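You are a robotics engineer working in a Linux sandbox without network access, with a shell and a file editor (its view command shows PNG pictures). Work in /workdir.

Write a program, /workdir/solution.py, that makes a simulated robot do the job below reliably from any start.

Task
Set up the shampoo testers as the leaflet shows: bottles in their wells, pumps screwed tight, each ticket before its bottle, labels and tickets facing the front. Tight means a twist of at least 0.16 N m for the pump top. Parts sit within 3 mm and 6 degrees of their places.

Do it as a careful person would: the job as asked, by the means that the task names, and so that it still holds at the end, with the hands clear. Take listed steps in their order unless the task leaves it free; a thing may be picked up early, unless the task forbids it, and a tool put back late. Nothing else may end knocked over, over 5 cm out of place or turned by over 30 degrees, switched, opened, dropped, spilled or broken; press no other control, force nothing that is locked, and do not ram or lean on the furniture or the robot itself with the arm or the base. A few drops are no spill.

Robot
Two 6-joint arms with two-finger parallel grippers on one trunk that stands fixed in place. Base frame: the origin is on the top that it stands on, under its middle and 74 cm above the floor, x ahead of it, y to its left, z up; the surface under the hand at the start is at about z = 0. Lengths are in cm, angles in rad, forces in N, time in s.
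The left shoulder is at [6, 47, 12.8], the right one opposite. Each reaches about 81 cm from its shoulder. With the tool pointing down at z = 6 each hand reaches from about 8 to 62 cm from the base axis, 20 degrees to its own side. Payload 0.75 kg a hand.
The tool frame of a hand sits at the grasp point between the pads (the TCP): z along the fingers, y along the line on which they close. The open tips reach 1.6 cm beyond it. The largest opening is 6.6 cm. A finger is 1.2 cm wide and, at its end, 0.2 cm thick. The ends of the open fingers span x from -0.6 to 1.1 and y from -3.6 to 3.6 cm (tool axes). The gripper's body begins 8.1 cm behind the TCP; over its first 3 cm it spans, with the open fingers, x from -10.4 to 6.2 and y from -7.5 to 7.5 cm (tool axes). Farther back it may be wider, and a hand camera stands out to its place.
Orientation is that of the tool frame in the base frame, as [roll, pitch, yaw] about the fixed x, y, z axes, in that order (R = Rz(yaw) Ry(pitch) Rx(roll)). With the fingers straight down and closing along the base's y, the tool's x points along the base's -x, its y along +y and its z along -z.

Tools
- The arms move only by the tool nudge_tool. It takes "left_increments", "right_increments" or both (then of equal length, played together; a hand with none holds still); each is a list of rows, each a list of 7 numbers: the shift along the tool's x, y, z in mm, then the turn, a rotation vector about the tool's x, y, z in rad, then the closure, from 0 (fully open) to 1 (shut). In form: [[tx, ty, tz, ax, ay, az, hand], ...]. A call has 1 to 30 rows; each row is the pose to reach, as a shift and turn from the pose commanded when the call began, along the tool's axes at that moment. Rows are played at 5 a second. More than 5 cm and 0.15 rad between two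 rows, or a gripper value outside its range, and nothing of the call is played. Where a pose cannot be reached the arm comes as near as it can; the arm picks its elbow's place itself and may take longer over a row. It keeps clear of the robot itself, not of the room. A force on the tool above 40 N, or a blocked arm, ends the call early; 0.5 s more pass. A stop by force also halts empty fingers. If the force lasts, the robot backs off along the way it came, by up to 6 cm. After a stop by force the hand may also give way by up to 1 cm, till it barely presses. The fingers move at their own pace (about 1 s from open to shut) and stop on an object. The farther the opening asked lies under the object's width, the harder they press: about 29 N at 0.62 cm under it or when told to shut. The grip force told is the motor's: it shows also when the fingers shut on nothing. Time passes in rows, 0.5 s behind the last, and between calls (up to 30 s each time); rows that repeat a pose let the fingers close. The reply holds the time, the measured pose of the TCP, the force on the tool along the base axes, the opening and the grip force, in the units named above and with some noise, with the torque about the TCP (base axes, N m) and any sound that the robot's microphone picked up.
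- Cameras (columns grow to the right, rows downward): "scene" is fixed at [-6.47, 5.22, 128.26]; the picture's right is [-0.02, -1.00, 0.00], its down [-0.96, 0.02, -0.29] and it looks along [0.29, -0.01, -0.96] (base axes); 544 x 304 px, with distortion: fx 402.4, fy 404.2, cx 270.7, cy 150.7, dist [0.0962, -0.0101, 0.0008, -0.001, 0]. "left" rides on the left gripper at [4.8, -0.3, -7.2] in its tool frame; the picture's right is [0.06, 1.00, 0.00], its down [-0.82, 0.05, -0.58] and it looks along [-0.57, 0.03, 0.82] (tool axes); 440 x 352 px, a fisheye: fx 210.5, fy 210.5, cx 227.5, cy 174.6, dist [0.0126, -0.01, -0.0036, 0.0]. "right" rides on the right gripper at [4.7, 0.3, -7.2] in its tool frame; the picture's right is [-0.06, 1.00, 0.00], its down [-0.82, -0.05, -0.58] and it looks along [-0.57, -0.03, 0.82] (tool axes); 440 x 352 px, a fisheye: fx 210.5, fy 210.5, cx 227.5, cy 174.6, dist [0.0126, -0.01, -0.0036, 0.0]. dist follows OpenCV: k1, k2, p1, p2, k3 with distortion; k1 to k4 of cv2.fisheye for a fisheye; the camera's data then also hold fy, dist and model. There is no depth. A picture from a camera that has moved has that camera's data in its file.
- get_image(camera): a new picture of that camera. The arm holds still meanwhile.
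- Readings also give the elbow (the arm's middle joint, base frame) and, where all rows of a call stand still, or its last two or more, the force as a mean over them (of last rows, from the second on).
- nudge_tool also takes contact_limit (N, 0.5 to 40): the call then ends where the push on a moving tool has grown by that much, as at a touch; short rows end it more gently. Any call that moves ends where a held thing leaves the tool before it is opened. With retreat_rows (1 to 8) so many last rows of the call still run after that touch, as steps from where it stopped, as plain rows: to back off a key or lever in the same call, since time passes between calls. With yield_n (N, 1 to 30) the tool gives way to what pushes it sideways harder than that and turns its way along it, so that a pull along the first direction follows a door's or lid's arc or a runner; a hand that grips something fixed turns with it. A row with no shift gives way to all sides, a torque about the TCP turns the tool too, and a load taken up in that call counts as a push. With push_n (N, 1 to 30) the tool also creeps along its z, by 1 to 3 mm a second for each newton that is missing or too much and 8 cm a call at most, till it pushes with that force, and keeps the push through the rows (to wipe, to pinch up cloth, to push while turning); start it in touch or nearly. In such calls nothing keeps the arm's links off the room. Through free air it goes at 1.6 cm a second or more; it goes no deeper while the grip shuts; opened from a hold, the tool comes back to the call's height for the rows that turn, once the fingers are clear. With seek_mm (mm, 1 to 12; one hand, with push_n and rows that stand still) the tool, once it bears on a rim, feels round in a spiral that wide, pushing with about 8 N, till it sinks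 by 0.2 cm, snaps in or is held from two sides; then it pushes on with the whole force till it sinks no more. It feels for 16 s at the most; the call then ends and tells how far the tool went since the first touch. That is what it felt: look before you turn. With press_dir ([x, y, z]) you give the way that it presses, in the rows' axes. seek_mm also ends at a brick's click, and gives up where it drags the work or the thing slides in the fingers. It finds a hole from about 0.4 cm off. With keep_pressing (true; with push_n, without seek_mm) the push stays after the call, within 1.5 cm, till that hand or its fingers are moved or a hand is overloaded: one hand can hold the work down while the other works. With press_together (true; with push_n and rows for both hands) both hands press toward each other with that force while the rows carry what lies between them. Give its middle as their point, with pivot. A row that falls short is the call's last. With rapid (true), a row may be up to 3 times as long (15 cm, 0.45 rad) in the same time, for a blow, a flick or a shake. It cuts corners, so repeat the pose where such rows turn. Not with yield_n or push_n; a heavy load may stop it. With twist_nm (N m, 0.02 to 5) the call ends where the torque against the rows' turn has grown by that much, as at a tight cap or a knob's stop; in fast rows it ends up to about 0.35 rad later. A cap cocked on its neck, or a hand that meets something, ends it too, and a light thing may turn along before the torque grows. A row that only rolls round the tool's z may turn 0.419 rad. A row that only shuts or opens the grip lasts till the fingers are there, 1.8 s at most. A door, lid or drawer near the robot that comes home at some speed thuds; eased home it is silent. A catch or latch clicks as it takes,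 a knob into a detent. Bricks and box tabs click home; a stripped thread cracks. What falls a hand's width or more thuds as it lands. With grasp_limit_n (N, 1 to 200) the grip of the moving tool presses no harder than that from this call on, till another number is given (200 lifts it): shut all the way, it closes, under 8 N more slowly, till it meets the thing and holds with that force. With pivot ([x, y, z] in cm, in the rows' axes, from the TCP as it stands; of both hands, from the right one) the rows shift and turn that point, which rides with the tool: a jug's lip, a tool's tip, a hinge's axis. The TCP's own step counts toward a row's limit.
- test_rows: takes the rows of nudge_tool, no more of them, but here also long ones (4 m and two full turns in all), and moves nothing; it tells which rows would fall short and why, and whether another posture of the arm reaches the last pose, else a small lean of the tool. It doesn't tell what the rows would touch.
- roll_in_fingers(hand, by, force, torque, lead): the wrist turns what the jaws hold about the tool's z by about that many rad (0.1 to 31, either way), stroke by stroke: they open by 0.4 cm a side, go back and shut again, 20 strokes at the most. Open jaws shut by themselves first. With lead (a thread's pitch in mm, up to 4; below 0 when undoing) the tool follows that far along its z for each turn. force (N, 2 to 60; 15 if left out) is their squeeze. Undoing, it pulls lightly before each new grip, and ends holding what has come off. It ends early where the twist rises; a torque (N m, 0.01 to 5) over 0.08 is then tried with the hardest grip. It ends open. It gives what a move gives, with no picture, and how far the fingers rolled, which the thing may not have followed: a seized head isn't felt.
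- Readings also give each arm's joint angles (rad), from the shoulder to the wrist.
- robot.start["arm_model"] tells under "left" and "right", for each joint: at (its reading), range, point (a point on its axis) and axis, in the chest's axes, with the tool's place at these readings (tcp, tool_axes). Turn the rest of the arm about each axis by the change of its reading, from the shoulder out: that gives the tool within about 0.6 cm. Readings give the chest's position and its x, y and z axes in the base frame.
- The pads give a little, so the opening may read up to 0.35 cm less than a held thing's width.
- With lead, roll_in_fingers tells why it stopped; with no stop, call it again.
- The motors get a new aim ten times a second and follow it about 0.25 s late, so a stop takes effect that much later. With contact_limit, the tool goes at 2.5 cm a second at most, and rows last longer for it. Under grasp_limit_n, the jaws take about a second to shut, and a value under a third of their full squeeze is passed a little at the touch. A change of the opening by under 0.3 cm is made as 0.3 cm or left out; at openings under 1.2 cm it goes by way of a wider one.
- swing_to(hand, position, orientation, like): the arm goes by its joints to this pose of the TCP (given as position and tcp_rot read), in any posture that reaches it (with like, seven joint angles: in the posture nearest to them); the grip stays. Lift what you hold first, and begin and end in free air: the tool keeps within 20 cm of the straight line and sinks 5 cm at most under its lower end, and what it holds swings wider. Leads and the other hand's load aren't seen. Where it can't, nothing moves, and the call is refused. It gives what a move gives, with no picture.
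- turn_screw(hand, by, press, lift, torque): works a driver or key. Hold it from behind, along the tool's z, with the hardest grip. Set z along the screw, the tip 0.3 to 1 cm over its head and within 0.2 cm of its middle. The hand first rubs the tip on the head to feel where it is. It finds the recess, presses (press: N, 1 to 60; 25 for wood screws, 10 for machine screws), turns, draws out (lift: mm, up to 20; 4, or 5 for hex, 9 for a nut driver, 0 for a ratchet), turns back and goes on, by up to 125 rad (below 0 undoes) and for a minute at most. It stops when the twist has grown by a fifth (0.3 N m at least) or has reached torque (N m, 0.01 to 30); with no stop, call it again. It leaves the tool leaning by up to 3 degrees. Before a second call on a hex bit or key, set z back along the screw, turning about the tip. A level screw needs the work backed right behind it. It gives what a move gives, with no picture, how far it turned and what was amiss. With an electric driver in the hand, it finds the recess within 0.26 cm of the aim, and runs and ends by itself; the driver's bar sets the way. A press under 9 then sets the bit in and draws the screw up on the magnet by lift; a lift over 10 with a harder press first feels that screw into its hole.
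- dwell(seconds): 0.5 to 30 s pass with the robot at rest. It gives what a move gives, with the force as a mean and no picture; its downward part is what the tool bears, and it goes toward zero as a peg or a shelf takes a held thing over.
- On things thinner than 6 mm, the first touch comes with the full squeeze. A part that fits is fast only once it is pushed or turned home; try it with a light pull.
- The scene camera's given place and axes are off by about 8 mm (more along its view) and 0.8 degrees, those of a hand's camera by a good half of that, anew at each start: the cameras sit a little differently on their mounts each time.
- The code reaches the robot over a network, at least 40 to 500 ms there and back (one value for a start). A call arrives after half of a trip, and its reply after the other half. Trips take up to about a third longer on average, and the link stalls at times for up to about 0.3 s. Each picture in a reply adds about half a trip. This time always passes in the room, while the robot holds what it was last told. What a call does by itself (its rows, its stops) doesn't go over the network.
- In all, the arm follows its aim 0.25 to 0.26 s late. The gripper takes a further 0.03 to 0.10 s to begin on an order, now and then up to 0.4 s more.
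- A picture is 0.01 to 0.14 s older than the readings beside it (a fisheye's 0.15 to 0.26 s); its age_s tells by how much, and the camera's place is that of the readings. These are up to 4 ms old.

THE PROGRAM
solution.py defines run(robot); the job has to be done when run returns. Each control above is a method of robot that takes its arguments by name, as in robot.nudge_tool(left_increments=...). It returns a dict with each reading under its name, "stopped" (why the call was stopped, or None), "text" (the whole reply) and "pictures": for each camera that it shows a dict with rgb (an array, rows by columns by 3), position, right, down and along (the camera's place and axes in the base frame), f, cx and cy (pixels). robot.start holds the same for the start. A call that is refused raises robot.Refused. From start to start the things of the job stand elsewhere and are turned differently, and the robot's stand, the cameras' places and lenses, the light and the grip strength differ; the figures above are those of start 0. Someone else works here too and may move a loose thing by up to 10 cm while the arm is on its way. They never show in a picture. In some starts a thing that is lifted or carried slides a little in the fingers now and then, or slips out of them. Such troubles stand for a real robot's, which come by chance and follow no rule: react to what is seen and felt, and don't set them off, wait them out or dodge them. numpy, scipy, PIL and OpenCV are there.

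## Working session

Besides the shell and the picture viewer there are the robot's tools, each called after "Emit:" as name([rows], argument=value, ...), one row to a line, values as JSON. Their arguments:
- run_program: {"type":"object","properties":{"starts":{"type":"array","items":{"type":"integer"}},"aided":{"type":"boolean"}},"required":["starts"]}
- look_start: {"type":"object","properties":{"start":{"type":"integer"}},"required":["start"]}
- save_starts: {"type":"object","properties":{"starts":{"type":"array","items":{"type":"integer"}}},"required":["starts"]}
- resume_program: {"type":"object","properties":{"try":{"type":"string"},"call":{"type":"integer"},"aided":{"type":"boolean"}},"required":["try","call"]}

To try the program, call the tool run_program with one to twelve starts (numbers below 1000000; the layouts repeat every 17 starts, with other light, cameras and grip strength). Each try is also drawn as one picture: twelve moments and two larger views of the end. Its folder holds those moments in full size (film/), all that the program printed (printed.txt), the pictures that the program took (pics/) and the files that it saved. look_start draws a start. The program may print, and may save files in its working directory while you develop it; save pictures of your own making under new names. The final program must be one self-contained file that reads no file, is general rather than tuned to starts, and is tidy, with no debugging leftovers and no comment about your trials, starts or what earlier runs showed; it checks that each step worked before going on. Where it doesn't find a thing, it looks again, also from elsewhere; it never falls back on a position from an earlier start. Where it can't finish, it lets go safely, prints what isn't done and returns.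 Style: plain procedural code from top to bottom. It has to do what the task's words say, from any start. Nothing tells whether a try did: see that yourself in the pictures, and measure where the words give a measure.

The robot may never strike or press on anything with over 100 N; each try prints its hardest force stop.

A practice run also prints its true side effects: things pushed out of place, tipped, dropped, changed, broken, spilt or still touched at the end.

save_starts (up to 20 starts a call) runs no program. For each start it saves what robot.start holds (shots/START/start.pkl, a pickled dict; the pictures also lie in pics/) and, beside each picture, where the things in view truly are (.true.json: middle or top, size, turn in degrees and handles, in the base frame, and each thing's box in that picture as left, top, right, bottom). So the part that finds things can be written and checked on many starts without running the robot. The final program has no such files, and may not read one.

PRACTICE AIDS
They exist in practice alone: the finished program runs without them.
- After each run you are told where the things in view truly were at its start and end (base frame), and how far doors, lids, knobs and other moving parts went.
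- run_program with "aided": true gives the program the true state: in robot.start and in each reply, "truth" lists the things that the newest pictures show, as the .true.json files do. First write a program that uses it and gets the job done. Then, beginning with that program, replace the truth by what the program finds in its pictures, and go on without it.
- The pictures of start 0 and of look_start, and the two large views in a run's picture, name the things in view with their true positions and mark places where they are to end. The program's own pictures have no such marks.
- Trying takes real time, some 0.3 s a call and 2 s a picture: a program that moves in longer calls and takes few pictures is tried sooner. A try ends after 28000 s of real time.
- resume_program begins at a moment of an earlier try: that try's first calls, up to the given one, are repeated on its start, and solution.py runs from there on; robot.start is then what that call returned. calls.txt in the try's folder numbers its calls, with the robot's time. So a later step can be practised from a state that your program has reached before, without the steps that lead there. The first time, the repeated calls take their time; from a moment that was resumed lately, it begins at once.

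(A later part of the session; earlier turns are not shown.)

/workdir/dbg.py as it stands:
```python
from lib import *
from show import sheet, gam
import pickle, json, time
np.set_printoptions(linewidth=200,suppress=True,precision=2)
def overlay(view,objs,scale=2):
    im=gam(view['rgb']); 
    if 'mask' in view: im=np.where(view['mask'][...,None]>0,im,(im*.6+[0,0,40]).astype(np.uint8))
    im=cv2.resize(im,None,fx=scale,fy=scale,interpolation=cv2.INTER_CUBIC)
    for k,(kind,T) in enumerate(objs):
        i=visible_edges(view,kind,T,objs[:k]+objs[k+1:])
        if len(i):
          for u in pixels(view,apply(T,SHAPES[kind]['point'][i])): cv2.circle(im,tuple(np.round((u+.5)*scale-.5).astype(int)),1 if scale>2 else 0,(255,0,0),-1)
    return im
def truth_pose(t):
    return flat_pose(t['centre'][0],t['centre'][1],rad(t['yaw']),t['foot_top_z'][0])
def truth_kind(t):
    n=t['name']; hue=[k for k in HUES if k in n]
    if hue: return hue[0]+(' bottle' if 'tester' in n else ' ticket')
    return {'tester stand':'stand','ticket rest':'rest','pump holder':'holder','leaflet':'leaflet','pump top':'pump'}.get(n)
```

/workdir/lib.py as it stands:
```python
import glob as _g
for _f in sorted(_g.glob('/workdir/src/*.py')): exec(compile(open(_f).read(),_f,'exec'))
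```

```bash
cd /workdir && cat src/m_screw.py && ls
```

```text
# ---------------------------------------------------------------- screwing the pumps on
# The fingers take the collar from above, with the nozzle between them. Turns count clockwise.

SEATED, THREAD = 9.8, 4 * np.pi
COLLAR_GRIP, OVER_NOZZLE = 2.1, 3.8
ROLL_RANGE, LONGEST_ROLL, BENT_ELBOW = 2.65, 3.3, .56
BINDING, TIGHT = .13, .22


def over_pump(side, pump, height, roll):
    """The tool on the pump's axis with this roll of the wrist; it leans if it has to."""
    point = place(pump)[:3, 3] + [0, 0, COLLAR_GRIP + height]
    axis = unit(np.cross([0, 0, 1], SHOULDER[side] - point))
    for lean in rad(np.arange(0, 18, .25)):
        q = joints_for(side, pose(turn(lean * axis) @ DOWN, point))
        if q[2] > BENT_ELBOW:
            break
    q[5] = MIRROR[side] * roll
    return forward(side, q) @ nodes[side]['T']


def roll_of(side):
    return MIRROR[side] * true_joints(side)[5]


def grip_roll(side, pump):
    """The roll that has the nozzle between the fingers and leaves the most room to turn."""
    x, y = (inv(over_pump(side, pump, 0, 0)) @ place(pump))[:2, 1]
    return max((np.arctan2(y, x) + ROLL_RANGE + .15) % np.pi - .15, 0) - ROLL_RANGE


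def turn_pump(pump, angle):
    turn_node(pump, -angle, 'pump')
    bottle = nodes[pump]['parent']
    belief['screwed'][bottle] = belief['screwed'].get(bottle, 0) + angle


def see_nozzle(robot, side, pump):
    """From straight above, the nozzle shows white on the dark stand. Tells whether it did."""
    poses = sorted(viewpoints(side, apply(place(pump), [0, 0, 3]), 18, 6),
                   key=lambda T: norm(inverse(side, T) - true_joints(side)))
    if not any(travel(robot, side, T) for T in poses[:4]):
        return False
    nodes[pump]['kind'] = 'pump axis'
    view = look(robot, side, [nodes[pump]['parent'], pump], .45)
    angles = rad(np.arange(-180, 180, 3))
    nozzle = apply(front_face(0), patch_of((-.25, .25), 3.1, (1.9, 2.6)))
    rays = np.array([apply(place(pump) @ pose(rz(-a)), nozzle) for a in angles])
    white = sample(view['image'].min(2), pixels(view, rays)).mean(1)
    best = angles[white.argmax()]
    elsewhere = white[abs(wrap(angles - best)) > .5].max()
    belief['nz'] = (white.max(), elsewhere, np.degrees(best))
    seen = len(view['found']) == 2 and white.max() > 1.3 * elsewhere
    turn_pump(pump, best * seen)
    return seen


def grip_collar(robot, side, pump):
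    """Tells whether the fingers have come down round the pump and hold its collar."""
    roll = grip_roll(side, pump)
    if not travel(robot, side, over_pump(side, pump, OVER_NOZZLE, roll)):
        return False
    look(robot, side, [nodes[pump]['parent'], pump], .45)
    if all(reach(robot, side, over_pump(side, pump, height, roll), tolerance)
           for height, tolerance in ((OVER_NOZZLE - .6, .4), (0, .18))):
        reply = set_opening(robot, side, 0, grasp_limit_n=200)
        if abs(reply[side + '_opening'] - 2 * COLLAR_RADIUS) < .35:
            return True
    leave_collar(robot, side, pump)
    return False


def leave_collar(robot, side, pump):
    relax(robot, side)
    set_opening(robot, side, FULL_OPENING)
    loosen(pump, spread((.05, .05, .2), 1))
    loosen(nodes[pump]['parent'], spread((.1, .1, FIXED), (.5, .5, 3)))
    slide(robot, side, over_pump(side, pump, OVER_NOZZLE, roll_of(side)))


def roll_hand(robot, side, angle, speed, twist):
    """Turns the hand about its own axis, bearing down a little. Tells whether the twist rose."""
    T = forward(side, true_joints(side))
    path = [inverse(side, shift(z=-.1 * a) @ T @ pose(rz(a))) for a in np.linspace(0, angle, 12)]
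    return bool(play(robot, side, path, speed, driven=0, twist_nm=twist)['stopped'])


def seat_pump(robot, side, pump):
    """A gripped pump that stands cocked on the neck is dipped till it sinks over the thread."""
    bottle, T = nodes[pump]['parent'], nodes[pump]['T']
    seat = flat_pose(0, 0, yaw_of(T), SEATED)
    held = relative(bottle, side) @ pose(seat[:3, :3], apply(T, [0, 0, .5]) - [0, 0, .5])
    held[1, 3] = 0
    add_node(pump, held, GRIP_PLAY, side, 'pump')
    plan = dict(side=side, grasp=dict(T=inv(held), width=2 * COLLAR_RADIUS), support=bottle, to=seat)
    dip_in(robot, pump, plan, 1.1, .1)
    lower(robot, pump, plan, 0)
    add_node(pump, shift(z=.15) @ seat, SEAT_PLAY['pump'], bottle, 'pump')
    belief['screwed'][bottle] = 0


def screw(robot, side, pump):
    """One stroke: briskly till the thread binds, then slowly. Tells whether it ended tight."""
    start = roll_of(side)
    tight = (roll_hand(robot, side, min(ROLL_RANGE - .2 - start, LONGEST_ROLL), 4.2, BINDING)
             and roll_hand(robot, side, np.clip(ROLL_RANGE - roll_of(side), 0, 1.2), 1.5, TIGHT)
             and belief['screwed'][nodes[pump]['parent']] + roll_of(side) - start > THREAD - 1.5)
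    turn_pump(pump, roll_of(side) - start)
    return tight


def square_up(robot, side, pump):
    """Screwing turns the bottle in its well; it is turned back by the pump, which takes no force."""
    bottle = nodes[pump]['parent']
    for _ in range(3):
        loosen(bottle, spread((.05, .05, FIXED), (.5, .5, 3)))
        look(robot, side, [bottle], .45)
        askew = yaw_of(nodes[bottle]['T'])
        if abs(askew) < rad(1.2):
            break
        roll_hand(robot, side, np.clip(askew, -.12, .12), .8, BINDING)
        turn_node(bottle, -np.clip(askew, -.12, .12), bottle)


def tighten(robot, pump):
    """Screws a seated pump tight and leaves its bottle square. Tells whether both are so."""
    side = min(MIRROR, key=lambda s: norm(SHOULDER[s] - place(pump)[:3, 3]))
    bottle, misses = nodes[pump]['parent'], 0
    set_opening(robot, side, FULL_OPENING)
    for _ in range(16):
        if not see_nozzle(robot, side, pump):
            misses += 1
            if misses == 3:
                lose(pump)
                break
        elif bottle in belief['tight'] and abs(yaw_of(nodes[bottle]['T'])) < rad(3):
            return True
        elif grip_collar(robot, side, pump):
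            if nodes[pump]['T'][2, 3] > SEATED + .45:
                seat_pump(robot, side, pump)
            if bottle in belief['tight'] or screw(robot, side, pump):
                belief['tight'].add(bottle)
                square_up(robot, side, pump)
            leave_collar(robot, side, pump)
    return False
__pycache__
anom.sh
b2.py
b3.py
b3h.py
b4.py
b4b.py
b5.py
b6.py
bench.py
build.py
chk.py
dbg.py
dev.py
drops.py
e20.py
e21.py
e22.py
exp.py
exp2.py
final.py
harness.py
lib.py
lv.py
mc.py
montage.py
multi.py
mv.py
p1.py
p2.py
p3.py
p4.py
pics
rl.sh
rp.py
runs
scr.py
sheet.py
shots
show.py
showlog.py
solution.py
src
start0
sv.py
t1.py
t10.py
t11.py
t12.py
t13.py
t14.py
t15.py
t16.py
t17.py
t18.py
t19.py
t2.py
t20.py
t21.py
t22.py
t23.py
t24.py
t3.py
t30.py
t31.py
t32.py
t33.py
t34.py
t35.py
t36.py
t37.py
t38.py
t39.py
t4.py
t40.py
t41.py
t42.py
t43.py
t44.py
t45.py
t5.py
t50.py
t51.py
t52.py
t53.py
t54.py
t6.py
t7.py
t8.py
t9.py
tmp
topview.py
truth.py
vis0.py
```

```bash
cd /workdir && grep -n "screwed\|turn_pump\|'tight'" src/*.py && cat src/z_run.py && cat tmp/sol_full.py && cat build.py && ls runs/068_start188 | head -30
```

```text
src/d_belief.py:148:    belief.update(P=np.zeros((0, 0)), clutter=[], failed=[], screwed={}, tight=set(), fallen=set(),
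src/l_handle.py:204:        belief['screwed'][support] = 0
src/l_handle.py:205:        belief['tight'].discard(support)
src/m_screw.py:34:def turn_pump(pump, angle):
src/m_screw.py:37:    belief['screwed'][bottle] = belief['screwed'].get(bottle, 0) + angle
src/m_screw.py:56:    turn_pump(pump, best * seen)
src/m_screw.py:101:    belief['screwed'][bottle] = 0
src/m_screw.py:109:             and belief['screwed'][nodes[pump]['parent']] + roll_of(side) - start > THREAD - 1.5)
src/m_screw.py:110:    turn_pump(pump, roll_of(side) - start)
src/m_screw.py:138:        elif bottle in belief['tight'] and abs(yaw_of(nodes[bottle]['T'])) < rad(3):
src/m_screw.py:143:            if bottle in belief['tight'] or screw(robot, side, pump):
src/m_screw.py:144:                belief['tight'].add(bottle)


# ---------------------------------------------------------------- the job

def is_in_the_way(pump):
    """Whether it lies on the stand or over the tickets."""
    zones = [(place(name) @ local @ shift(z=2 * half[2]), half, r)
             for name in filter(is_known, FIXTURES[:2]) for local, half, r in SHAPES[name]['boxes']]
    return gaps(filling(pump, place(pump)) * [1, 1, 1, 0], room_of(zones)).min() < 0


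def free_pumps(robot, columns):
    """While the wells are empty, pumps that lie awkwardly or in the way are laid in the open."""
    for pump, x in zip(PUMPS, columns.values()):
        for _ in range(3):
            goals = turned(shift(x, WELL_Y, WELL_FLOOR + SEATED), 15)
            plan = locate(robot, pump) and plan_move(pump, 'stand', [] if is_in_the_way(pump) else goals)
            if not plan or plan['final']:
                break
            move(robot, pump, plan)


def fit_pump(robot, bottle):
    """Puts a pump on the bottle, unless it has one. Returns that pump, or None."""
    def rank(pump):
        parent = nodes.get(pump, {}).get('parent')
        return (parent != bottle) + (parent not in (None, bottle))

    for pump in sorted(PUMPS, key=rank):
        if put_in_place(robot, pump, bottle, turned(shift(z=SEATED), 15)):
            return pump
    return None


def do_steps(robot, columns):
    """Works through the leaflet's steps. Returns the first that could not be done, or None."""
    for hue, x in columns.items():
        if not put_in_place(robot, hue + ' bottle', 'stand', [shift(x, WELL_Y, WELL_FLOOR)]):
            return f'putting the {hue} bottle into its well'
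    for hue in columns:
        pump = fit_pump(robot, hue + ' bottle')
        if not pump:
            return f'putting a pump on the {hue} bottle'
        if not tighten(robot, pump):
            return f'screwing the pump of the {hue} bottle tight'
    for hue, x in columns.items():
        if not put_in_place(robot, hue + ' ticket', 'stand', [shift(x, SLOT_Y, SLOT_FLOOR)]):
            return f'putting the {hue} ticket into its slot'
    return None


def inspect(robot):
    """Looks at the bottles and tickets once more; one that does not show counts as lost."""
    for name in filter(is_known, COLOURED):
        views = []
        loosen(name, spread(.05, 1))
        if not any(look_closely(robot, name, views) for _ in range(3)):
            lose(name)


def set_up_testers(robot):
    """Does the job, checks it and mends what is amiss. Returns what is left undone, or None."""
    for side in MIRROR:
        get_in_step(robot, side)
        park(robot, side)
    order = explore(robot)
    if not order:
        return 'finding the stand and reading the leaflet'
    columns = {hue: (k - 1) * WELL_PITCH for k, hue in enumerate(order)}
    free_pumps(robot, columns)
    undone = do_steps(robot, columns)
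    for _ in range(2):
        inspect(robot)
        undone = do_steps(robot, columns)
        if not undone:
            break
    return undone


def run(robot):
    begin_belief(robot.start)
    begin_hands(robot.start)
    belief['clutter'] = unseen_room(12)
    try:
        undone = set_up_testers(robot)
    except robot.Refused as refusal:
        undone = f'the step in which the robot refused a call ({refusal})'
        for side in MIRROR:
            get_in_step(robot, side)
            if hands[side]['closure']:
                let_go(robot, side, FULL_OPENING)
    for side in MIRROR:
        park(robot, side)
    print(f'Not done: {undone}, and all later steps.' if undone else 'The testers are set up.')
import sys; sys.path.insert(0,'/workdir')
import harness, lib
def run(robot):
    harness.main(robot, lib.run)
import glob,re
head='''"""Sets up the shampoo testers: bottles into their wells, pumps screwed on, tickets into their slots.

Every thing is found by matching its shape to the pictures, and is looked at again before it is
gripped, while it is put in and afterwards. Lengths are in cm, angles in rad unless named degrees.
"""
'''
text=head+''.join(open(f).read() for f in sorted(glob.glob('/workdir/src/*.py')))
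text=re.sub(r"^ *belief(\['(plain|tc|tq|pq|nz|lf|ff)'\] =|\.setdefault\('pq').*\n",'',text,flags=re.M)
open('/workdir/final.py','w').write(text); print(len(text.split('\n')),'lines, widest',max(map(len,text.split('\n'))))
calls.txt
cp_102.pkl
cp_1171.pkl
cp_1176.pkl
cp_1181.pkl
cp_127.pkl
cp_1457.pkl
cp_1462.pkl
cp_1467.pkl
cp_150.pkl
cp_192.pkl
cp_372.pkl
cp_456.pkl
cp_477.pkl
cp_534.pkl
cp_564.pkl
cp_599.pkl
cp_647.pkl
cp_735.pkl
cp_782.pkl
cp_855.pkl
cp_860.pkl
cp_897.pkl
cp_plan102p.pkl
cp_plan127p.pkl
cp_plan150p.pkl
cp_plan192p.pkl
cp_plan311p.pkl
cp_plan372p.pkl
cp_plan395p.pkl
```

```bash
cd /workdir && cat harness.py && cat scr.py && cat tmp/sol_scr.py && tail -60 runs/068_start188/printed.txt | cut -c1-220
```

```text
"""dev only: tracing, view log, checkpoints round the clean sources"""
import lib, pickle, time, functools, traceback
from lib import *
from dbg import truth_kind
np.set_printoptions(linewidth=200,suppress=True,precision=2)
LOG=[]; SETTLES=[]; S=dict(depth=0,robot=None)
class Counter:
    def __init__(s,robot,n=0): s.r=robot; s.n=n; s.start=robot.start; s.Refused=robot.Refused; s.truth={}; S['robot']=s
    def __getattr__(s,k):
        f=getattr(s.r,k)
        def g(**kw):
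            out=f(**kw); s.n+=1
            if out.get('truth'): s.truth=out['truth']
            if out.get('stopped') and 'torque grew' not in out['stopped']: say('STOP',k,out['stopped'])
            for l in out['text'].split('\n'):
                if 'sound' in l or 'heard' in l or 'seek' in l or 'felt' in l: say('TEXT',l)
            return out
        return g
def say(*a): print(f"{S['robot'].n:4d} {belief.get('reply',{}).get('clock',0):5.0f} "+' '*S['depth'],*a,flush=True)
def brief(x):
    if isinstance(x,str): return x
    if isinstance(x,(bool,np.bool_)) or x is None: return str(x)
    if isinstance(x,(float,np.floating,int)): return f'{x:.2f}'
    if isinstance(x,tuple) and all(isinstance(y,str) for y in x): return str(x)
    if isinstance(x,dict) and 'grasp' in x:
        G=x['grasp']['T']; return f"<{x['side']} tilt{np.degrees(np.arccos(-G[2,2])):.0f} w{x['grasp']['width']:.1f} c{x['cost']:.1f} {'final' if x['final'] else x['to'][:2,3]}>"
    return ''
def trace(name,before=True,args=True):
    f=getattr(lib,name)
    @functools.wraps(f)
    def g(*a,**k):
        text=name+' '+' '.join(filter(None,map(brief,a if args else a[:2])))
        if before: say(text); S['depth']+=1
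        t=time.process_time()
        try: r=f(*a,**k)
        finally:
            if before: S['depth']-=1
        t=time.process_time()-t
        if not before or r is False or r is None and name=='plan_move': say(text if not before else name,'->',brief(r),f'({t:.0f}s)' if t>3 and not before else '')
        return r
    setattr(lib,name,g)
def true_rel(name,to='stand'):
    T={}
    for t in S['robot'].truth or []:
        k=truth_kind(t)
        if k and k!='pump': R=rz(rad(t['yaw'])); T[k]=(pose(R,t['centre']),t['tilt'],t['foot_top_z'])
    if name in T and to in T:
        X=inv(T[to][0])@T[name][0]; return f"true[{X[0,3]:.2f} {X[1,3]:.2f} foot{T[name][2][0]} yaw{np.degrees(yaw_of(X)):.0f} tilt{T[name][1]}]"
    return ''
_track=lib.track
def track_(view,name,*a,**k):
    before=relative(name,nodes[name]['parent']); fit=_track(view,name,*a,**k); d=pose_step(inv(before)@relative(name,nodes[name]['parent']))
    view.setdefault('log',[]).append(f"{name[:8]}:{fit['quality']*100:.0f}/{fit['amount']:.0f}"+('' if fit['good'] else '!')+(f"~{norm(d[:3]):.1f},{np.degrees(norm(d[3:])):.0f}" if norm(d[:3])>.15 or norm(d[3:])>.04 else ''))
    return fit
lib.track=track_
_look=lib.look
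def look_(robot,side,names,*a,**k):
    v=_look(robot,side,names,*a,**k); LOG.append(dict(h=side,pic={k:v[k] for k in('rgb','f','fy','cx','cy','dist','model')},pose=v['pose'],tag=str(robot.n),objs=surroundings(),mask=v['mask']))
    n=names[0] if names else None; extra=''
    if n and is_known(n) and nodes[n]['parent'] not in (None,'rest'):
        to=nodes[n]['parent'] if 'pump' in n and 'bottle' in nodes[n]['parent'] else 'stand'; X=relative(n,to)
        if norm(X[:2,3])<16: extra=f"est[{X[0,3]:.2f} {X[1,3]:.2f} {X[2,3]:.2f} yaw{np.degrees(yaw_of(X)):.0f} tilt{np.degrees(np.arccos(min(X[2,2],1))):.0f}] "+true_rel(n)
    say(f'look#{len(LOG)-1}',*v.get('log',[]),extra); return v
lib.look=look_
_settle=lib.settle
def settle_(robot,side,T,*a,**k):
    n=robot.n; e=_settle(robot,side,T,*a,**k); SETTLES.append((e,robot.n-n,true_joints(side)[2]))
    if e>.25: say(f'settle {e:.2f}',pose_step(inv(T)@place(side))[:3])
    return e
lib.settle=settle_
def st(side,tag=''):
    r=belief['reply']; say(tag,'p',place(side)[:3,3],'F',np.array(r[side+'_force']),'M',np.array(r[side+'_wrist_torque']),'open',r[side+'_opening'],'g',r[side+'_gripper_force'])
def checkpoint(tag,**extra):
    pickle.dump((S['robot'].n,nodes,belief,hands,extra),open(f'cp_{tag}.pkl','wb')); say('checkpoint',tag)
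def restore(robot,path):
    n,a,b,c,extra=pickle.load(open(path,'rb')); nodes.clear(); nodes.update(a); belief.clear(); belief.update(b); hands.clear(); hands.update(c); [h.setdefault('emptied',False) for h in hands.values()]; [belief.setdefault(k,v) for k,v in dict(failed=[],screwed={},tight=set(),fallen=set()).items()]; robot.n=n; return extra
MOVES=[]
_send=lib.send
def send_(robot,side,commands,**o):
    import inspect as insp
    e=dict(n=robot.n,side=side,before=nodes[side+' arm']['read'].copy(),last=inverse(side,hands[side]['command']),cmd=[inverse(side,T) for T in commands],way=hands[side]['way'].copy(),bias=hands[side]['bias'].copy(),o=o,who=[f.function for f in insp.stack()[1:5]],load=load_of(side))
    r=_send(robot,side,commands,**o); e.update(after=inverse(side,reading(r,side)),stopped=r['stopped'],F=r[side+'_force'],sag=sag(side,true_joints(side))); MOVES.append(e); return r
lib.send=send_
def save(): A=np.array(SETTLES+[(0,0,0)]); print('settles',len(A),'err pct',np.percentile(A[:,0],[50,75,90,100]),'calls',A[:,1].mean().round(1),{s:(hands[s]['friction']*1000).round() for s in hands}); pickle.dump(LOG,open('log.pkl','wb')); pickle.dump(MOVES,open('moves.pkl','wb'))
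for n in ('explore','pick_up','put_down','put_in_place','study','let_go','feel_in','tighten','put_aside','inspect','free_pumps'):
    if hasattr(lib,n): trace(n)
for n in ('plan_move','lose','find','read_leaflet','recheck_fixtures'): trace(n,False)
_ff=lib.find_fallen
def ff_(views,name,area):
    t=time.process_time(); _ff(views,name,area); say('find_fallen',name,is_known(name),f"{belief['ff']:.2f}",*([place(name)[:3,3],place(name)[:3,2]] if is_known(name) else []),f'({time.process_time()-t:.0f}s)')
lib.find_fallen=ff_
for n in ('insert','locate'): pass
_lower=lib.lower
def lower_(robot,name,plan,h):
    r=_lower(robot,name,plan,h); say(f'lower {h} ->',r,f'{offset_of(name,plan)[2]:.2f}','Fz',belief['reply'][plan['side']+'_force'][2]); return r
lib.lower=lower_
_roll=lib.roll_hand
def roll_(robot,side,angle,speed,twist):
    q=roll_of(side); r=_roll(robot,side,angle,speed,twist); R=belief['reply']; say(f"roll {angle:.2f}@{twist:.2f} did {roll_of(side)-q:.2f} {r} z{place(side)[2,3]:.2f} Mz{R[side+'_wrist_torque'][2]} open{R[side+'_opening']} g{R[side+'_gripper_force']}"); return r
lib.roll_hand=roll_
_sn=lib.see_nozzle
def sn_(robot,side,pump):
    r=_sn(robot,side,pump); T=nodes[pump]['T']; say('see_nozzle',r,np.array(belief.get('nz')),T[:3,3],f'yaw{np.degrees(yaw_of(T)):.0f} sum{belief["screwed"].get(nodes[pump]["parent"],0):.1f}',true_pump(pump)); return r
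lib.see_nozzle=sn_
def true_pump(name):
    p=place(name)[:3,3]; c=[t for t in S['robot'].truth or [] if truth_kind(t)=='pump' and norm(np.array(t['centre'][:2])-p[:2])<2.5]
    s=[t for t in S['robot'].truth or [] if truth_kind(t)=='stand']
    return f"true[yaw{(c[0]['yaw']-s[0]['yaw']+180)%360-180:.0f} top{c[0]['foot_top_z'][1]} tilt{c[0]['tilt']}]" if c and s else ''
_go=lib.go_to
def go_(robot,side,T,**k):
    r=_go(robot,side,T,**k)
    e=apart(place(side),T)[0]
    if r and e>.6: say(f'go_to off {e:.2f}',pose_step(inv(T)@place(side))[:3])
    if not r: say('go_to failed',side,T[:3,3],'q',joints_for(side,T))
    return r
lib.go_to=go_

def verdict(robot):
    robot.get_image(camera='scene'); T={}; pumps=[]
    for t in robot.truth or []:
        k=truth_kind(t)
        if k=='pump': pumps.append(t)
        elif k: T[k]=t
    if 'stand' not in T: return
    B=inv(flat_pose(*T['stand']['centre'][:2],rad(T['stand']['yaw']))); ok=True; out=[]
    for k,h in enumerate(('fig','olive','almond')):
        for part,goal in ((' bottle',[(k-1)*9.5,1.75,6.1]),(' ticket',[(k-1)*9.5,-4.65,4.2])):
            t=T.get(h+part)
            if not t: ok=False; out.append(h+part+' unseen'); continue
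            d=norm(apply(B,t['centre'])-goal); y=(t['yaw']-T['stand']['yaw']+180)%360-180
            good=d<.33 and abs(y)<5.5 and t['tilt']<5.5; ok&=good; out.append(f"{h[0]}{part[1]} {d:.1f}/{y:.0f}/{t['tilt']}"+'!'*(not good))
        top=[p['foot_top_z'][1] for p in pumps if norm(apply(B,p['centre'])[:2]-[(k-1)*9.5,1.75])<1.3]
        good=bool(top) and 13.2<top[0]<13.46; ok&=good; out.append(f"{h[0]}p {top[0] if top else None}"+'!'*(not good))
    print('VERDICT','OK' if ok else 'FAIL',f"{belief['reply']['clock']:.0f}s {robot.n} calls",' '.join(out))
def main(robot,f,n=0):
    robot=Counter(robot,n)
    try: f(robot)
    except Exception: traceback.print_exc(file=__import__('sys').stdout)
    try: verdict(robot)
    finally: save(); print('\n'*1500)

def auto_checkpoint(name):
    f=getattr(lib,name)
    def g(robot,*a,**k):
        pickle.dump((robot.n,nodes,belief,hands,{}),open(f'cp_{robot.n}.pkl','wb')); return f(robot,*a,**k)
    setattr(lib,name,g)
for n in ('put_in_place','tighten','move'): auto_checkpoint(n)
def resume(path):
    def f(robot):
        restore(robot,path); say('resumed',lib.do_steps(robot,dict(fig=-9.5,olive=0,almond=9.5)))
        for side in MIRROR: park(robot,side)
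    return f
def tickets_only(path):
    def f(robot):
        restore(robot,path)
        for rnd in range(2):
            for k,h in enumerate(HUES): say('->',lib.put_in_place(robot,h+' ticket','stand',[shift((k-1)*9.5,SLOT_Y,SLOT_FLOOR)]))
            if not rnd: lib.inspect(robot)
        for side in MIRROR: park(robot,side)
    return f
trace('watch_ticket',False)

_lal=lib.look_at_load; _snap=lib.snapshot
def snap_(robot,camera): S['view']=_snap(robot,camera); return S['view']
lib.snapshot=snap_
def lal_(robot,name,plan):
    r=_lal(robot,name,plan)
    if plan['watched']:
        v=S['view']; LOG.append(dict(h=v['camera'],pic={k:v[k] for k in('rgb','f','fy','cx','cy','dist','model')},pose=v['pose'],tag=str(robot.n),objs=surroundings(),mask=v['mask'])); X=relative(name,'stand')
        say(f'look#{len(LOG)-1} W',*v.get('log',[]),f"est[{X[0,3]:.2f} {X[1,3]:.2f} {X[2,3]:.2f} yaw{np.degrees(yaw_of(X)):.0f} tilt{np.degrees(np.arccos(min(X[2,2],1))):.0f}] "+true_rel(name))
    return r
lib.look_at_load=lal_

_oo=lib.offset_of
def oo_(name,plan):
    import inspect as insp
    r=_oo(name,plan)
    if insp.stack()[1].function=='dip_in': say('dip',place(plan['support'])[:3,:3].T@r,'Fz',belief['reply'][plan['side']+'_force'][2])
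    return r
lib.offset_of=oo_
trace('seat_pump'); trace('locate',False); trace('confirm',False)
_fl=lib.find_label
def fl_(views,name,b):
    r=_fl(views,name,b); say('find_label',name,np.array(belief['plain']),'ok' if r else 'unclear'); return r
lib.find_label=fl_
"""dev only: the robot first stages pumps on the stand / in the holder, then begins afresh"""
import lib, harness, drops, pickle
from lib import *
from harness import say, S
def on_stand(robot,pump,rng):
    keep=lib.resting_places
    def places(name,room):
        X=[place('stand')@flat_pose(rng.uniform(-11,11),rng.uniform(-4,4),rng.uniform(0,7),STAND_TOP+.5)@postures_on_top(name)[0] for _ in range(60)]
        others=room_of(boxes_of([n for n in things() if n not in (name,'stand')]))
        return None,[x for x in X if gaps(filling(name,x),others).min()>2.5]
    lib.resting_places=places
    plan=lib.locate(robot,pump) and lib.plan_move(pump,'stand',[])
    lib.resting_places=keep
    if plan: lib.move(robot,pump,plan); lib.locate(robot,pump)
def truth(robot):
    robot.get_image(camera='scene'); B=inv(place('stand'))
    for t in robot.truth:
        if harness.truth_kind(t)=='pump': say('TRUE pump',np.array(t['centre']),'in stand',apply(B,np.array(t['centre'])),'tilt',t['tilt'],'yaw',t['yaw'])
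def job(robot):
    rng=np.random.default_rng(int(abs(robot.start['left_position'][0])*100))
    lib.begin_belief(robot.start); lib.begin_hands(robot.start); belief['clutter']=unseen_room(12)
    for side in MIRROR: lib.get_in_step(robot,side); lib.park(robot,side)
    lib.explore(robot)
    on_stand(robot,PUMPS[0],rng)
    say('STAGE holder',lib.put_in_place(robot,PUMPS[1],'holder',turned(shift(z=HOLDER_TOP),15)))
    if rng.uniform()<.5: on_stand(robot,PUMPS[2],rng)
    for side in MIRROR: lib.park(robot,side)
    truth(robot); afresh(robot)
def afresh(robot):
    say('AFRESH')
    lib.begin_belief(robot.start); note(robot.dwell(seconds=.5)); lib.begin_hands(belief['reply']); belief['clutter']=unseen_room(12)
    say('RESULT',lib.set_up_testers(robot))
    for side in MIRROR: lib.park(robot,side)
import sys; sys.path.insert(0,'/workdir')
import harness, lib, scr
def run(robot):
    harness.main(robot, scr.job)
```

```bash
cd /workdir && grep -v '^\s*$' runs/068_start188/printed.txt | grep -n "tighten\|see_nozzle\|roll \|seat_pump" | cut -c1-190 | sed -n 1,90p
```

```text
287: 647  1618  tighten pump 1
289: 651  1628   see_nozzle True [ 1.39  0.58 -3.  ] [0.04 0.01 9.98] yaw68 sum-0.1 true[yaw71 top14.0 tilt0]
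291: 663  1659   roll 2.43@0.13 did 2.43 False z13.13 Mz0.12 open3.0 g23.9
294: 669  1668   see_nozzle True [ 1.31  0.55 -6.  ] [0.02 0.   9.85] yaw-62 sum2.3 true[yaw-64 top13.8 tilt0]
297: 677  1697   roll 3.27@0.13 did 3.26 False z12.96 Mz0.09 open3.0 g23.9
299: 683  1706   see_nozzle True [ 1.37  0.47 -3.  ] [ 0.03 -0.02  9.65] yaw114 sum5.5 true[yaw109 top13.7 tilt0]
301: 692  1735   roll 3.14@0.13 did 3.13 False z12.59 Mz0.12 open3.0 g24.2
303: 698  1744   see_nozzle True [1.32 0.56 0.  ] [ 0.03 -0.    9.48] yaw-67 sum8.6 true[yaw-68 top13.5 tilt0]
305: 706  1771   roll 3.15@0.13 did 3.14 False z12.47 Mz0.09 open3.0 g24.2
307: 712  1780   see_nozzle True [ 1.36  0.47 -3.  ] [0.04 0.   9.34] yaw117 sum11.7 true[yaw114 top13.4 tilt0]
310: 722  1804   roll 3.20@0.13 did 0.67 True z12.49 Mz-0.02 open3.0 g23.6
311: 724  1807   roll 1.20@0.22 did 0.10 True z12.32 Mz0.01 open3.0 g24.0
313: 727  1812   roll -0.06@0.13 did -0.06 False z12.31 Mz-0.09 open3.0 g24.4
317: 735  1826   see_nozzle True [ 1.32  0.54 -3.  ] [0.02 0.01 9.29] yaw76 sum12.4 true[yaw74 top13.4 tilt0]
337: 782  1928  tighten pump 2
339: 787  1941   see_nozzle True [1.19 0.47 0.  ] [0.01 0.   9.94] yaw61 sum0.0 true[yaw59 top14.0 tilt0]
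341: 797  1968   roll 3.30@0.13 did 3.30 False z12.62 Mz0.09 open3.0 g23.7
343: 803  1977   see_nozzle True [ 1.34  0.51 -3.  ] [0.   0.   9.86] yaw-125 sum3.2 true[yaw-126 top13.8 tilt0]
345: 812  2008   roll 3.30@0.13 did 3.30 False z12.73 Mz0.09 open3.0 g24.4
347: 818  2017   see_nozzle True [ 1.38  0.5  -6.  ] [ 0.   -0.01  9.74] yaw53 sum6.4 true[yaw45 top13.6 tilt0]
349: 827  2047   roll 3.30@0.13 did 3.29 False z12.41 Mz0.11 open3.0 g24.0
351: 833  2056   see_nozzle True [1.34 0.52 3.  ] [-0.   -0.02  9.61] yaw-139 sum9.8 true[yaw-144 top13.5 tilt0]
353: 842  2082   roll 3.30@0.13 did 2.37 True z12.31 Mz0.0 open3.0 g23.8
354: 844  2088   roll 1.20@0.22 did 0.28 True z12.28 Mz-0.02 open3.0 g23.8
356: 847  2093   roll -0.07@0.13 did -0.07 False z12.28 Mz-0.1 open3.0 g24.1
359: 855  2104   see_nozzle True [ 1.35  0.49 -3.  ] [ 0.02 -0.    9.41] yaw72 sum12.4 true[yaw70 top13.4 tilt0]
383: 897  2183  tighten pump 3
385: 901  2194   see_nozzle True [  1.3    0.43 -99.  ] [-0.01 -0.03  9.95] yaw-109 sum-1.7 true[yaw-107 top14.0 tilt0]
387: 910  2226   roll 3.30@0.13 did 3.29 False z12.85 Mz0.08 open3.0 g24.3
389: 916  2236   see_nozzle True [ 1.4   0.47 -6.  ] [ 0.01 -0.01  9.85] yaw69 sum1.5 true[yaw65 top13.8 tilt0]
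391: 924  2261   roll 3.30@0.13 did 3.29 False z12.52 Mz0.08 open3.0 g23.8
393: 930  2270   see_nozzle True [1.27 0.45 0.  ] [ 0.   -0.02  9.71] yaw-119 sum4.8 true[yaw-123 top13.6 tilt0]
395: 939  2298   roll 3.30@0.13 did 3.29 False z12.42 Mz0.08 open3.0 g24.0
397: 945  2307   see_nozzle True [ 1.41  0.47 -3.  ] [ 0.01 -0.02  9.57] yaw56 sum8.0 true[yaw49 top13.5 tilt0]
399: 954  2332   roll 3.30@0.13 did 2.80 True z12.17 Mz0.0 open3.0 g24.0
400: 956  2335   roll 1.20@0.22 did 0.12 True z12.15 Mz0.02 open2.96 g24.3
402: 962  2344   see_nozzle True [ 1.32  0.48 -6.  ] [ 0.   -0.01  9.39] yaw-105 sum10.8 true[yaw-106 top13.4 tilt0]
404: 971  2365   roll 3.30@0.13 did 0.17 True z12.32 Mz-0.04 open3.0 g23.8
405: 973  2368   roll 1.20@0.22 did 0.06 True z12.32 Mz-0.01 open3.0 g24.4
407: 979  2378   see_nozzle True [ 1.12  0.41 -9.  ] [ 0.01 -0.01  9.33] yaw-110 sum10.9 true[yaw-113 top13.4 tilt0]
409: 987  2391   roll 3.30@0.13 did 0.04 True z12.28 Mz0.05 open3.0 g24.2
410: 989  2394   roll 1.20@0.22 did 0.10 True z12.29 Mz0.0 open2.98 g23.4
412: 995  2403   see_nozzle True [ 1.09  0.42 -9.  ] [ 0.01 -0.    9.29] yaw-108 sum10.9 true[yaw-112 top13.4 tilt0]
414:1003  2416   roll 3.30@0.13 did 0.04 True z12.20 Mz0.0 open3.0 g24.1
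415:1005  2419   roll 1.20@0.22 did 0.11 True z12.20 Mz0.0 open2.98 g24.0
417:1011  2428   see_nozzle True [ 1.12  0.44 -9.  ] [ 0.01 -0.01  9.23] yaw-107 sum10.8 true[yaw-112 top13.4 tilt0]
419:1019  2441   roll 3.30@0.13 did 0.04 True z12.21 Mz0.0 open3.0 g23.9
420:1021  2444   roll 1.20@0.22 did 0.14 True z12.19 Mz-0.01 open2.98 g24.1
422:1027  2453   see_nozzle True [  1.08   0.44 -12.  ] [-0.01 -0.    9.28] yaw-106 sum10.8 true[yaw-112 top13.4 tilt0]
424:1035  2466   roll 3.30@0.13 did 0.06 True z12.19 Mz-0.01 open3.0 g24.4
425:1037  2469   roll 1.20@0.22 did 0.13 True z12.19 Mz0.04 open2.98 g23.8
427:1043  2478   see_nozzle True [  1.09   0.43 -12.  ] [-0.01  0.    9.24] yaw-106 sum10.8 true[yaw-112 top13.4 tilt0]
429:1051  2492   roll 3.30@0.13 did 0.05 True z12.10 Mz-0.02 open2.98 g24.4
430:1053  2495   roll 1.20@0.22 did 0.10 True z12.12 Mz-0.02 open2.96 g23.8
432:1059  2504   see_nozzle True [ 1.1   0.41 -9.  ] [-0.01 -0.    9.24] yaw-106 sum10.8 true[yaw-110 top13.4 tilt0]
434:1067  2517   roll 3.30@0.13 did 0.10 True z12.07 Mz-0.02 open2.96 g23.9
435:1069  2520   roll 1.20@0.22 did 0.19 True z12.07 Mz0.01 open2.92 g23.9
437:1075  2530   see_nozzle True [  1.12   0.43 -15.  ] [-0.02  0.    9.25] yaw-108 sum10.8 true[yaw-113 top13.4 tilt0]
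439:1083  2543   roll 3.30@0.13 did 0.02 True z12.27 Mz0.01 open3.0 g24.1
440:1085  2546   roll 1.20@0.22 did 0.11 True z12.26 Mz-0.04 open2.98 g24.1
442:1091  2555   see_nozzle True [ 1.09  0.43 -9.  ] [-0.01 -0.    9.21] yaw-107 sum10.8 true[yaw-112 top13.4 tilt0]
444:1099  2568   roll 3.30@0.13 did 0.06 True z12.12 Mz-0.02 open2.96 g24.2
445:1101  2571   roll 1.20@0.22 did 0.18 True z12.10 Mz0.04 open2.94 g23.9
447:1107  2580   see_nozzle True [  1.07   0.49 -15.  ] [-0.02 -0.01  9.26] yaw-106 sum10.7 true[yaw-113 top13.4 tilt0]
449:1115  2593   roll 3.30@0.13 did 0.03 True z12.16 Mz0.04 open3.0 g24.0
450:1117  2596   roll 1.20@0.22 did 0.07 True z12.12 Mz0.01 open2.96 g24.0
452:1123  2605   see_nozzle True [ 1.1   0.41 -6.  ] [-0.02 -0.01  9.22] yaw-107 sum10.7 true[yaw-108 top13.4 tilt0]
454:1131  2619   roll 3.30@0.13 did 0.16 True z12.09 Mz0.03 open2.92 g24.0
455:1133  2622   roll 1.20@0.22 did 0.13 True z12.12 Mz-0.02 open2.92 g24.2
457:1139  2631   see_nozzle True [  1.1    0.41 -15.  ] [-0.01 -0.03  9.27] yaw-109 sum10.8 true[yaw-112 top13.4 tilt0]
459:1147  2644   roll 3.30@0.13 did 0.07 True z12.23 Mz-0.01 open3.0 g24.1
460:1149  2647   roll 1.20@0.22 did 0.10 True z12.24 Mz0.01 open2.98 g23.6
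461:1152  2652  tighten -> False 
477:1171  2689  tighten pump 1
479:1176  2703   see_nozzle True [1.35 0.5  0.  ] [0.01 0.01 9.27] yaw76 sum12.4 true[yaw74 top13.4 tilt0]
482:1176  2703  tighten pump 2
484:1181  2715   see_nozzle True [1.21 0.47 0.  ] [ 0.01 -0.    9.38] yaw72 sum12.4 true[yaw69 top13.4 tilt0]
487:1181  2715  tighten pump 3
489:1185  2721   see_nozzle True [ 1.07  0.53 -9.  ] [-0.   -0.03  9.28] yaw-109 sum10.8 true[yaw-112 top13.4 tilt0]
491:1193  2734   roll 3.30@0.13 did 0.04 True z12.24 Mz-0.02 open3.0 g24.2
492:1195  2737   roll 1.20@0.22 did 0.11 True z12.24 Mz0.02 open2.98 g23.4
494:1201  2746   see_nozzle True [ 1.1   0.44 -9.  ] [-0.01 -0.01  9.28] yaw-108 sum10.8 true[yaw-112 top13.4 tilt0]
496:1209  2759   roll 3.30@0.13 did 0.07 True z12.25 Mz-0.04 open2.98 g24.2
497:1211  2762   roll 1.20@0.22 did 0.09 True z12.24 Mz-0.02 open2.98 g23.7
499:1217  2771   see_nozzle True [ 1.09  0.41 -9.  ] [-0.   -0.    9.26] yaw-108 sum10.8 true[yaw-112 top13.4 tilt0]
501:1225  2784   roll 3.30@0.13 did 0.05 True z12.24 Mz-0.02 open3.0 g23.9
502:1227  2787   roll 1.20@0.22 did 0.10 True z12.24 Mz0.01 open2.98 g23.9
504:1233  2796   see_nozzle True [ 1.09  0.42 -9.  ] [-0.01  0.01  9.26] yaw-107 sum10.8 true[yaw-112 top13.4 tilt0]
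506:1241  2809   roll 3.30@0.13 did 0.04 True z12.15 Mz0.0 open3.0 g24.2
507:1243  2813   roll 1.20@0.22 did 0.17 True z12.15 Mz-0.05 open2.94 g24.7
```

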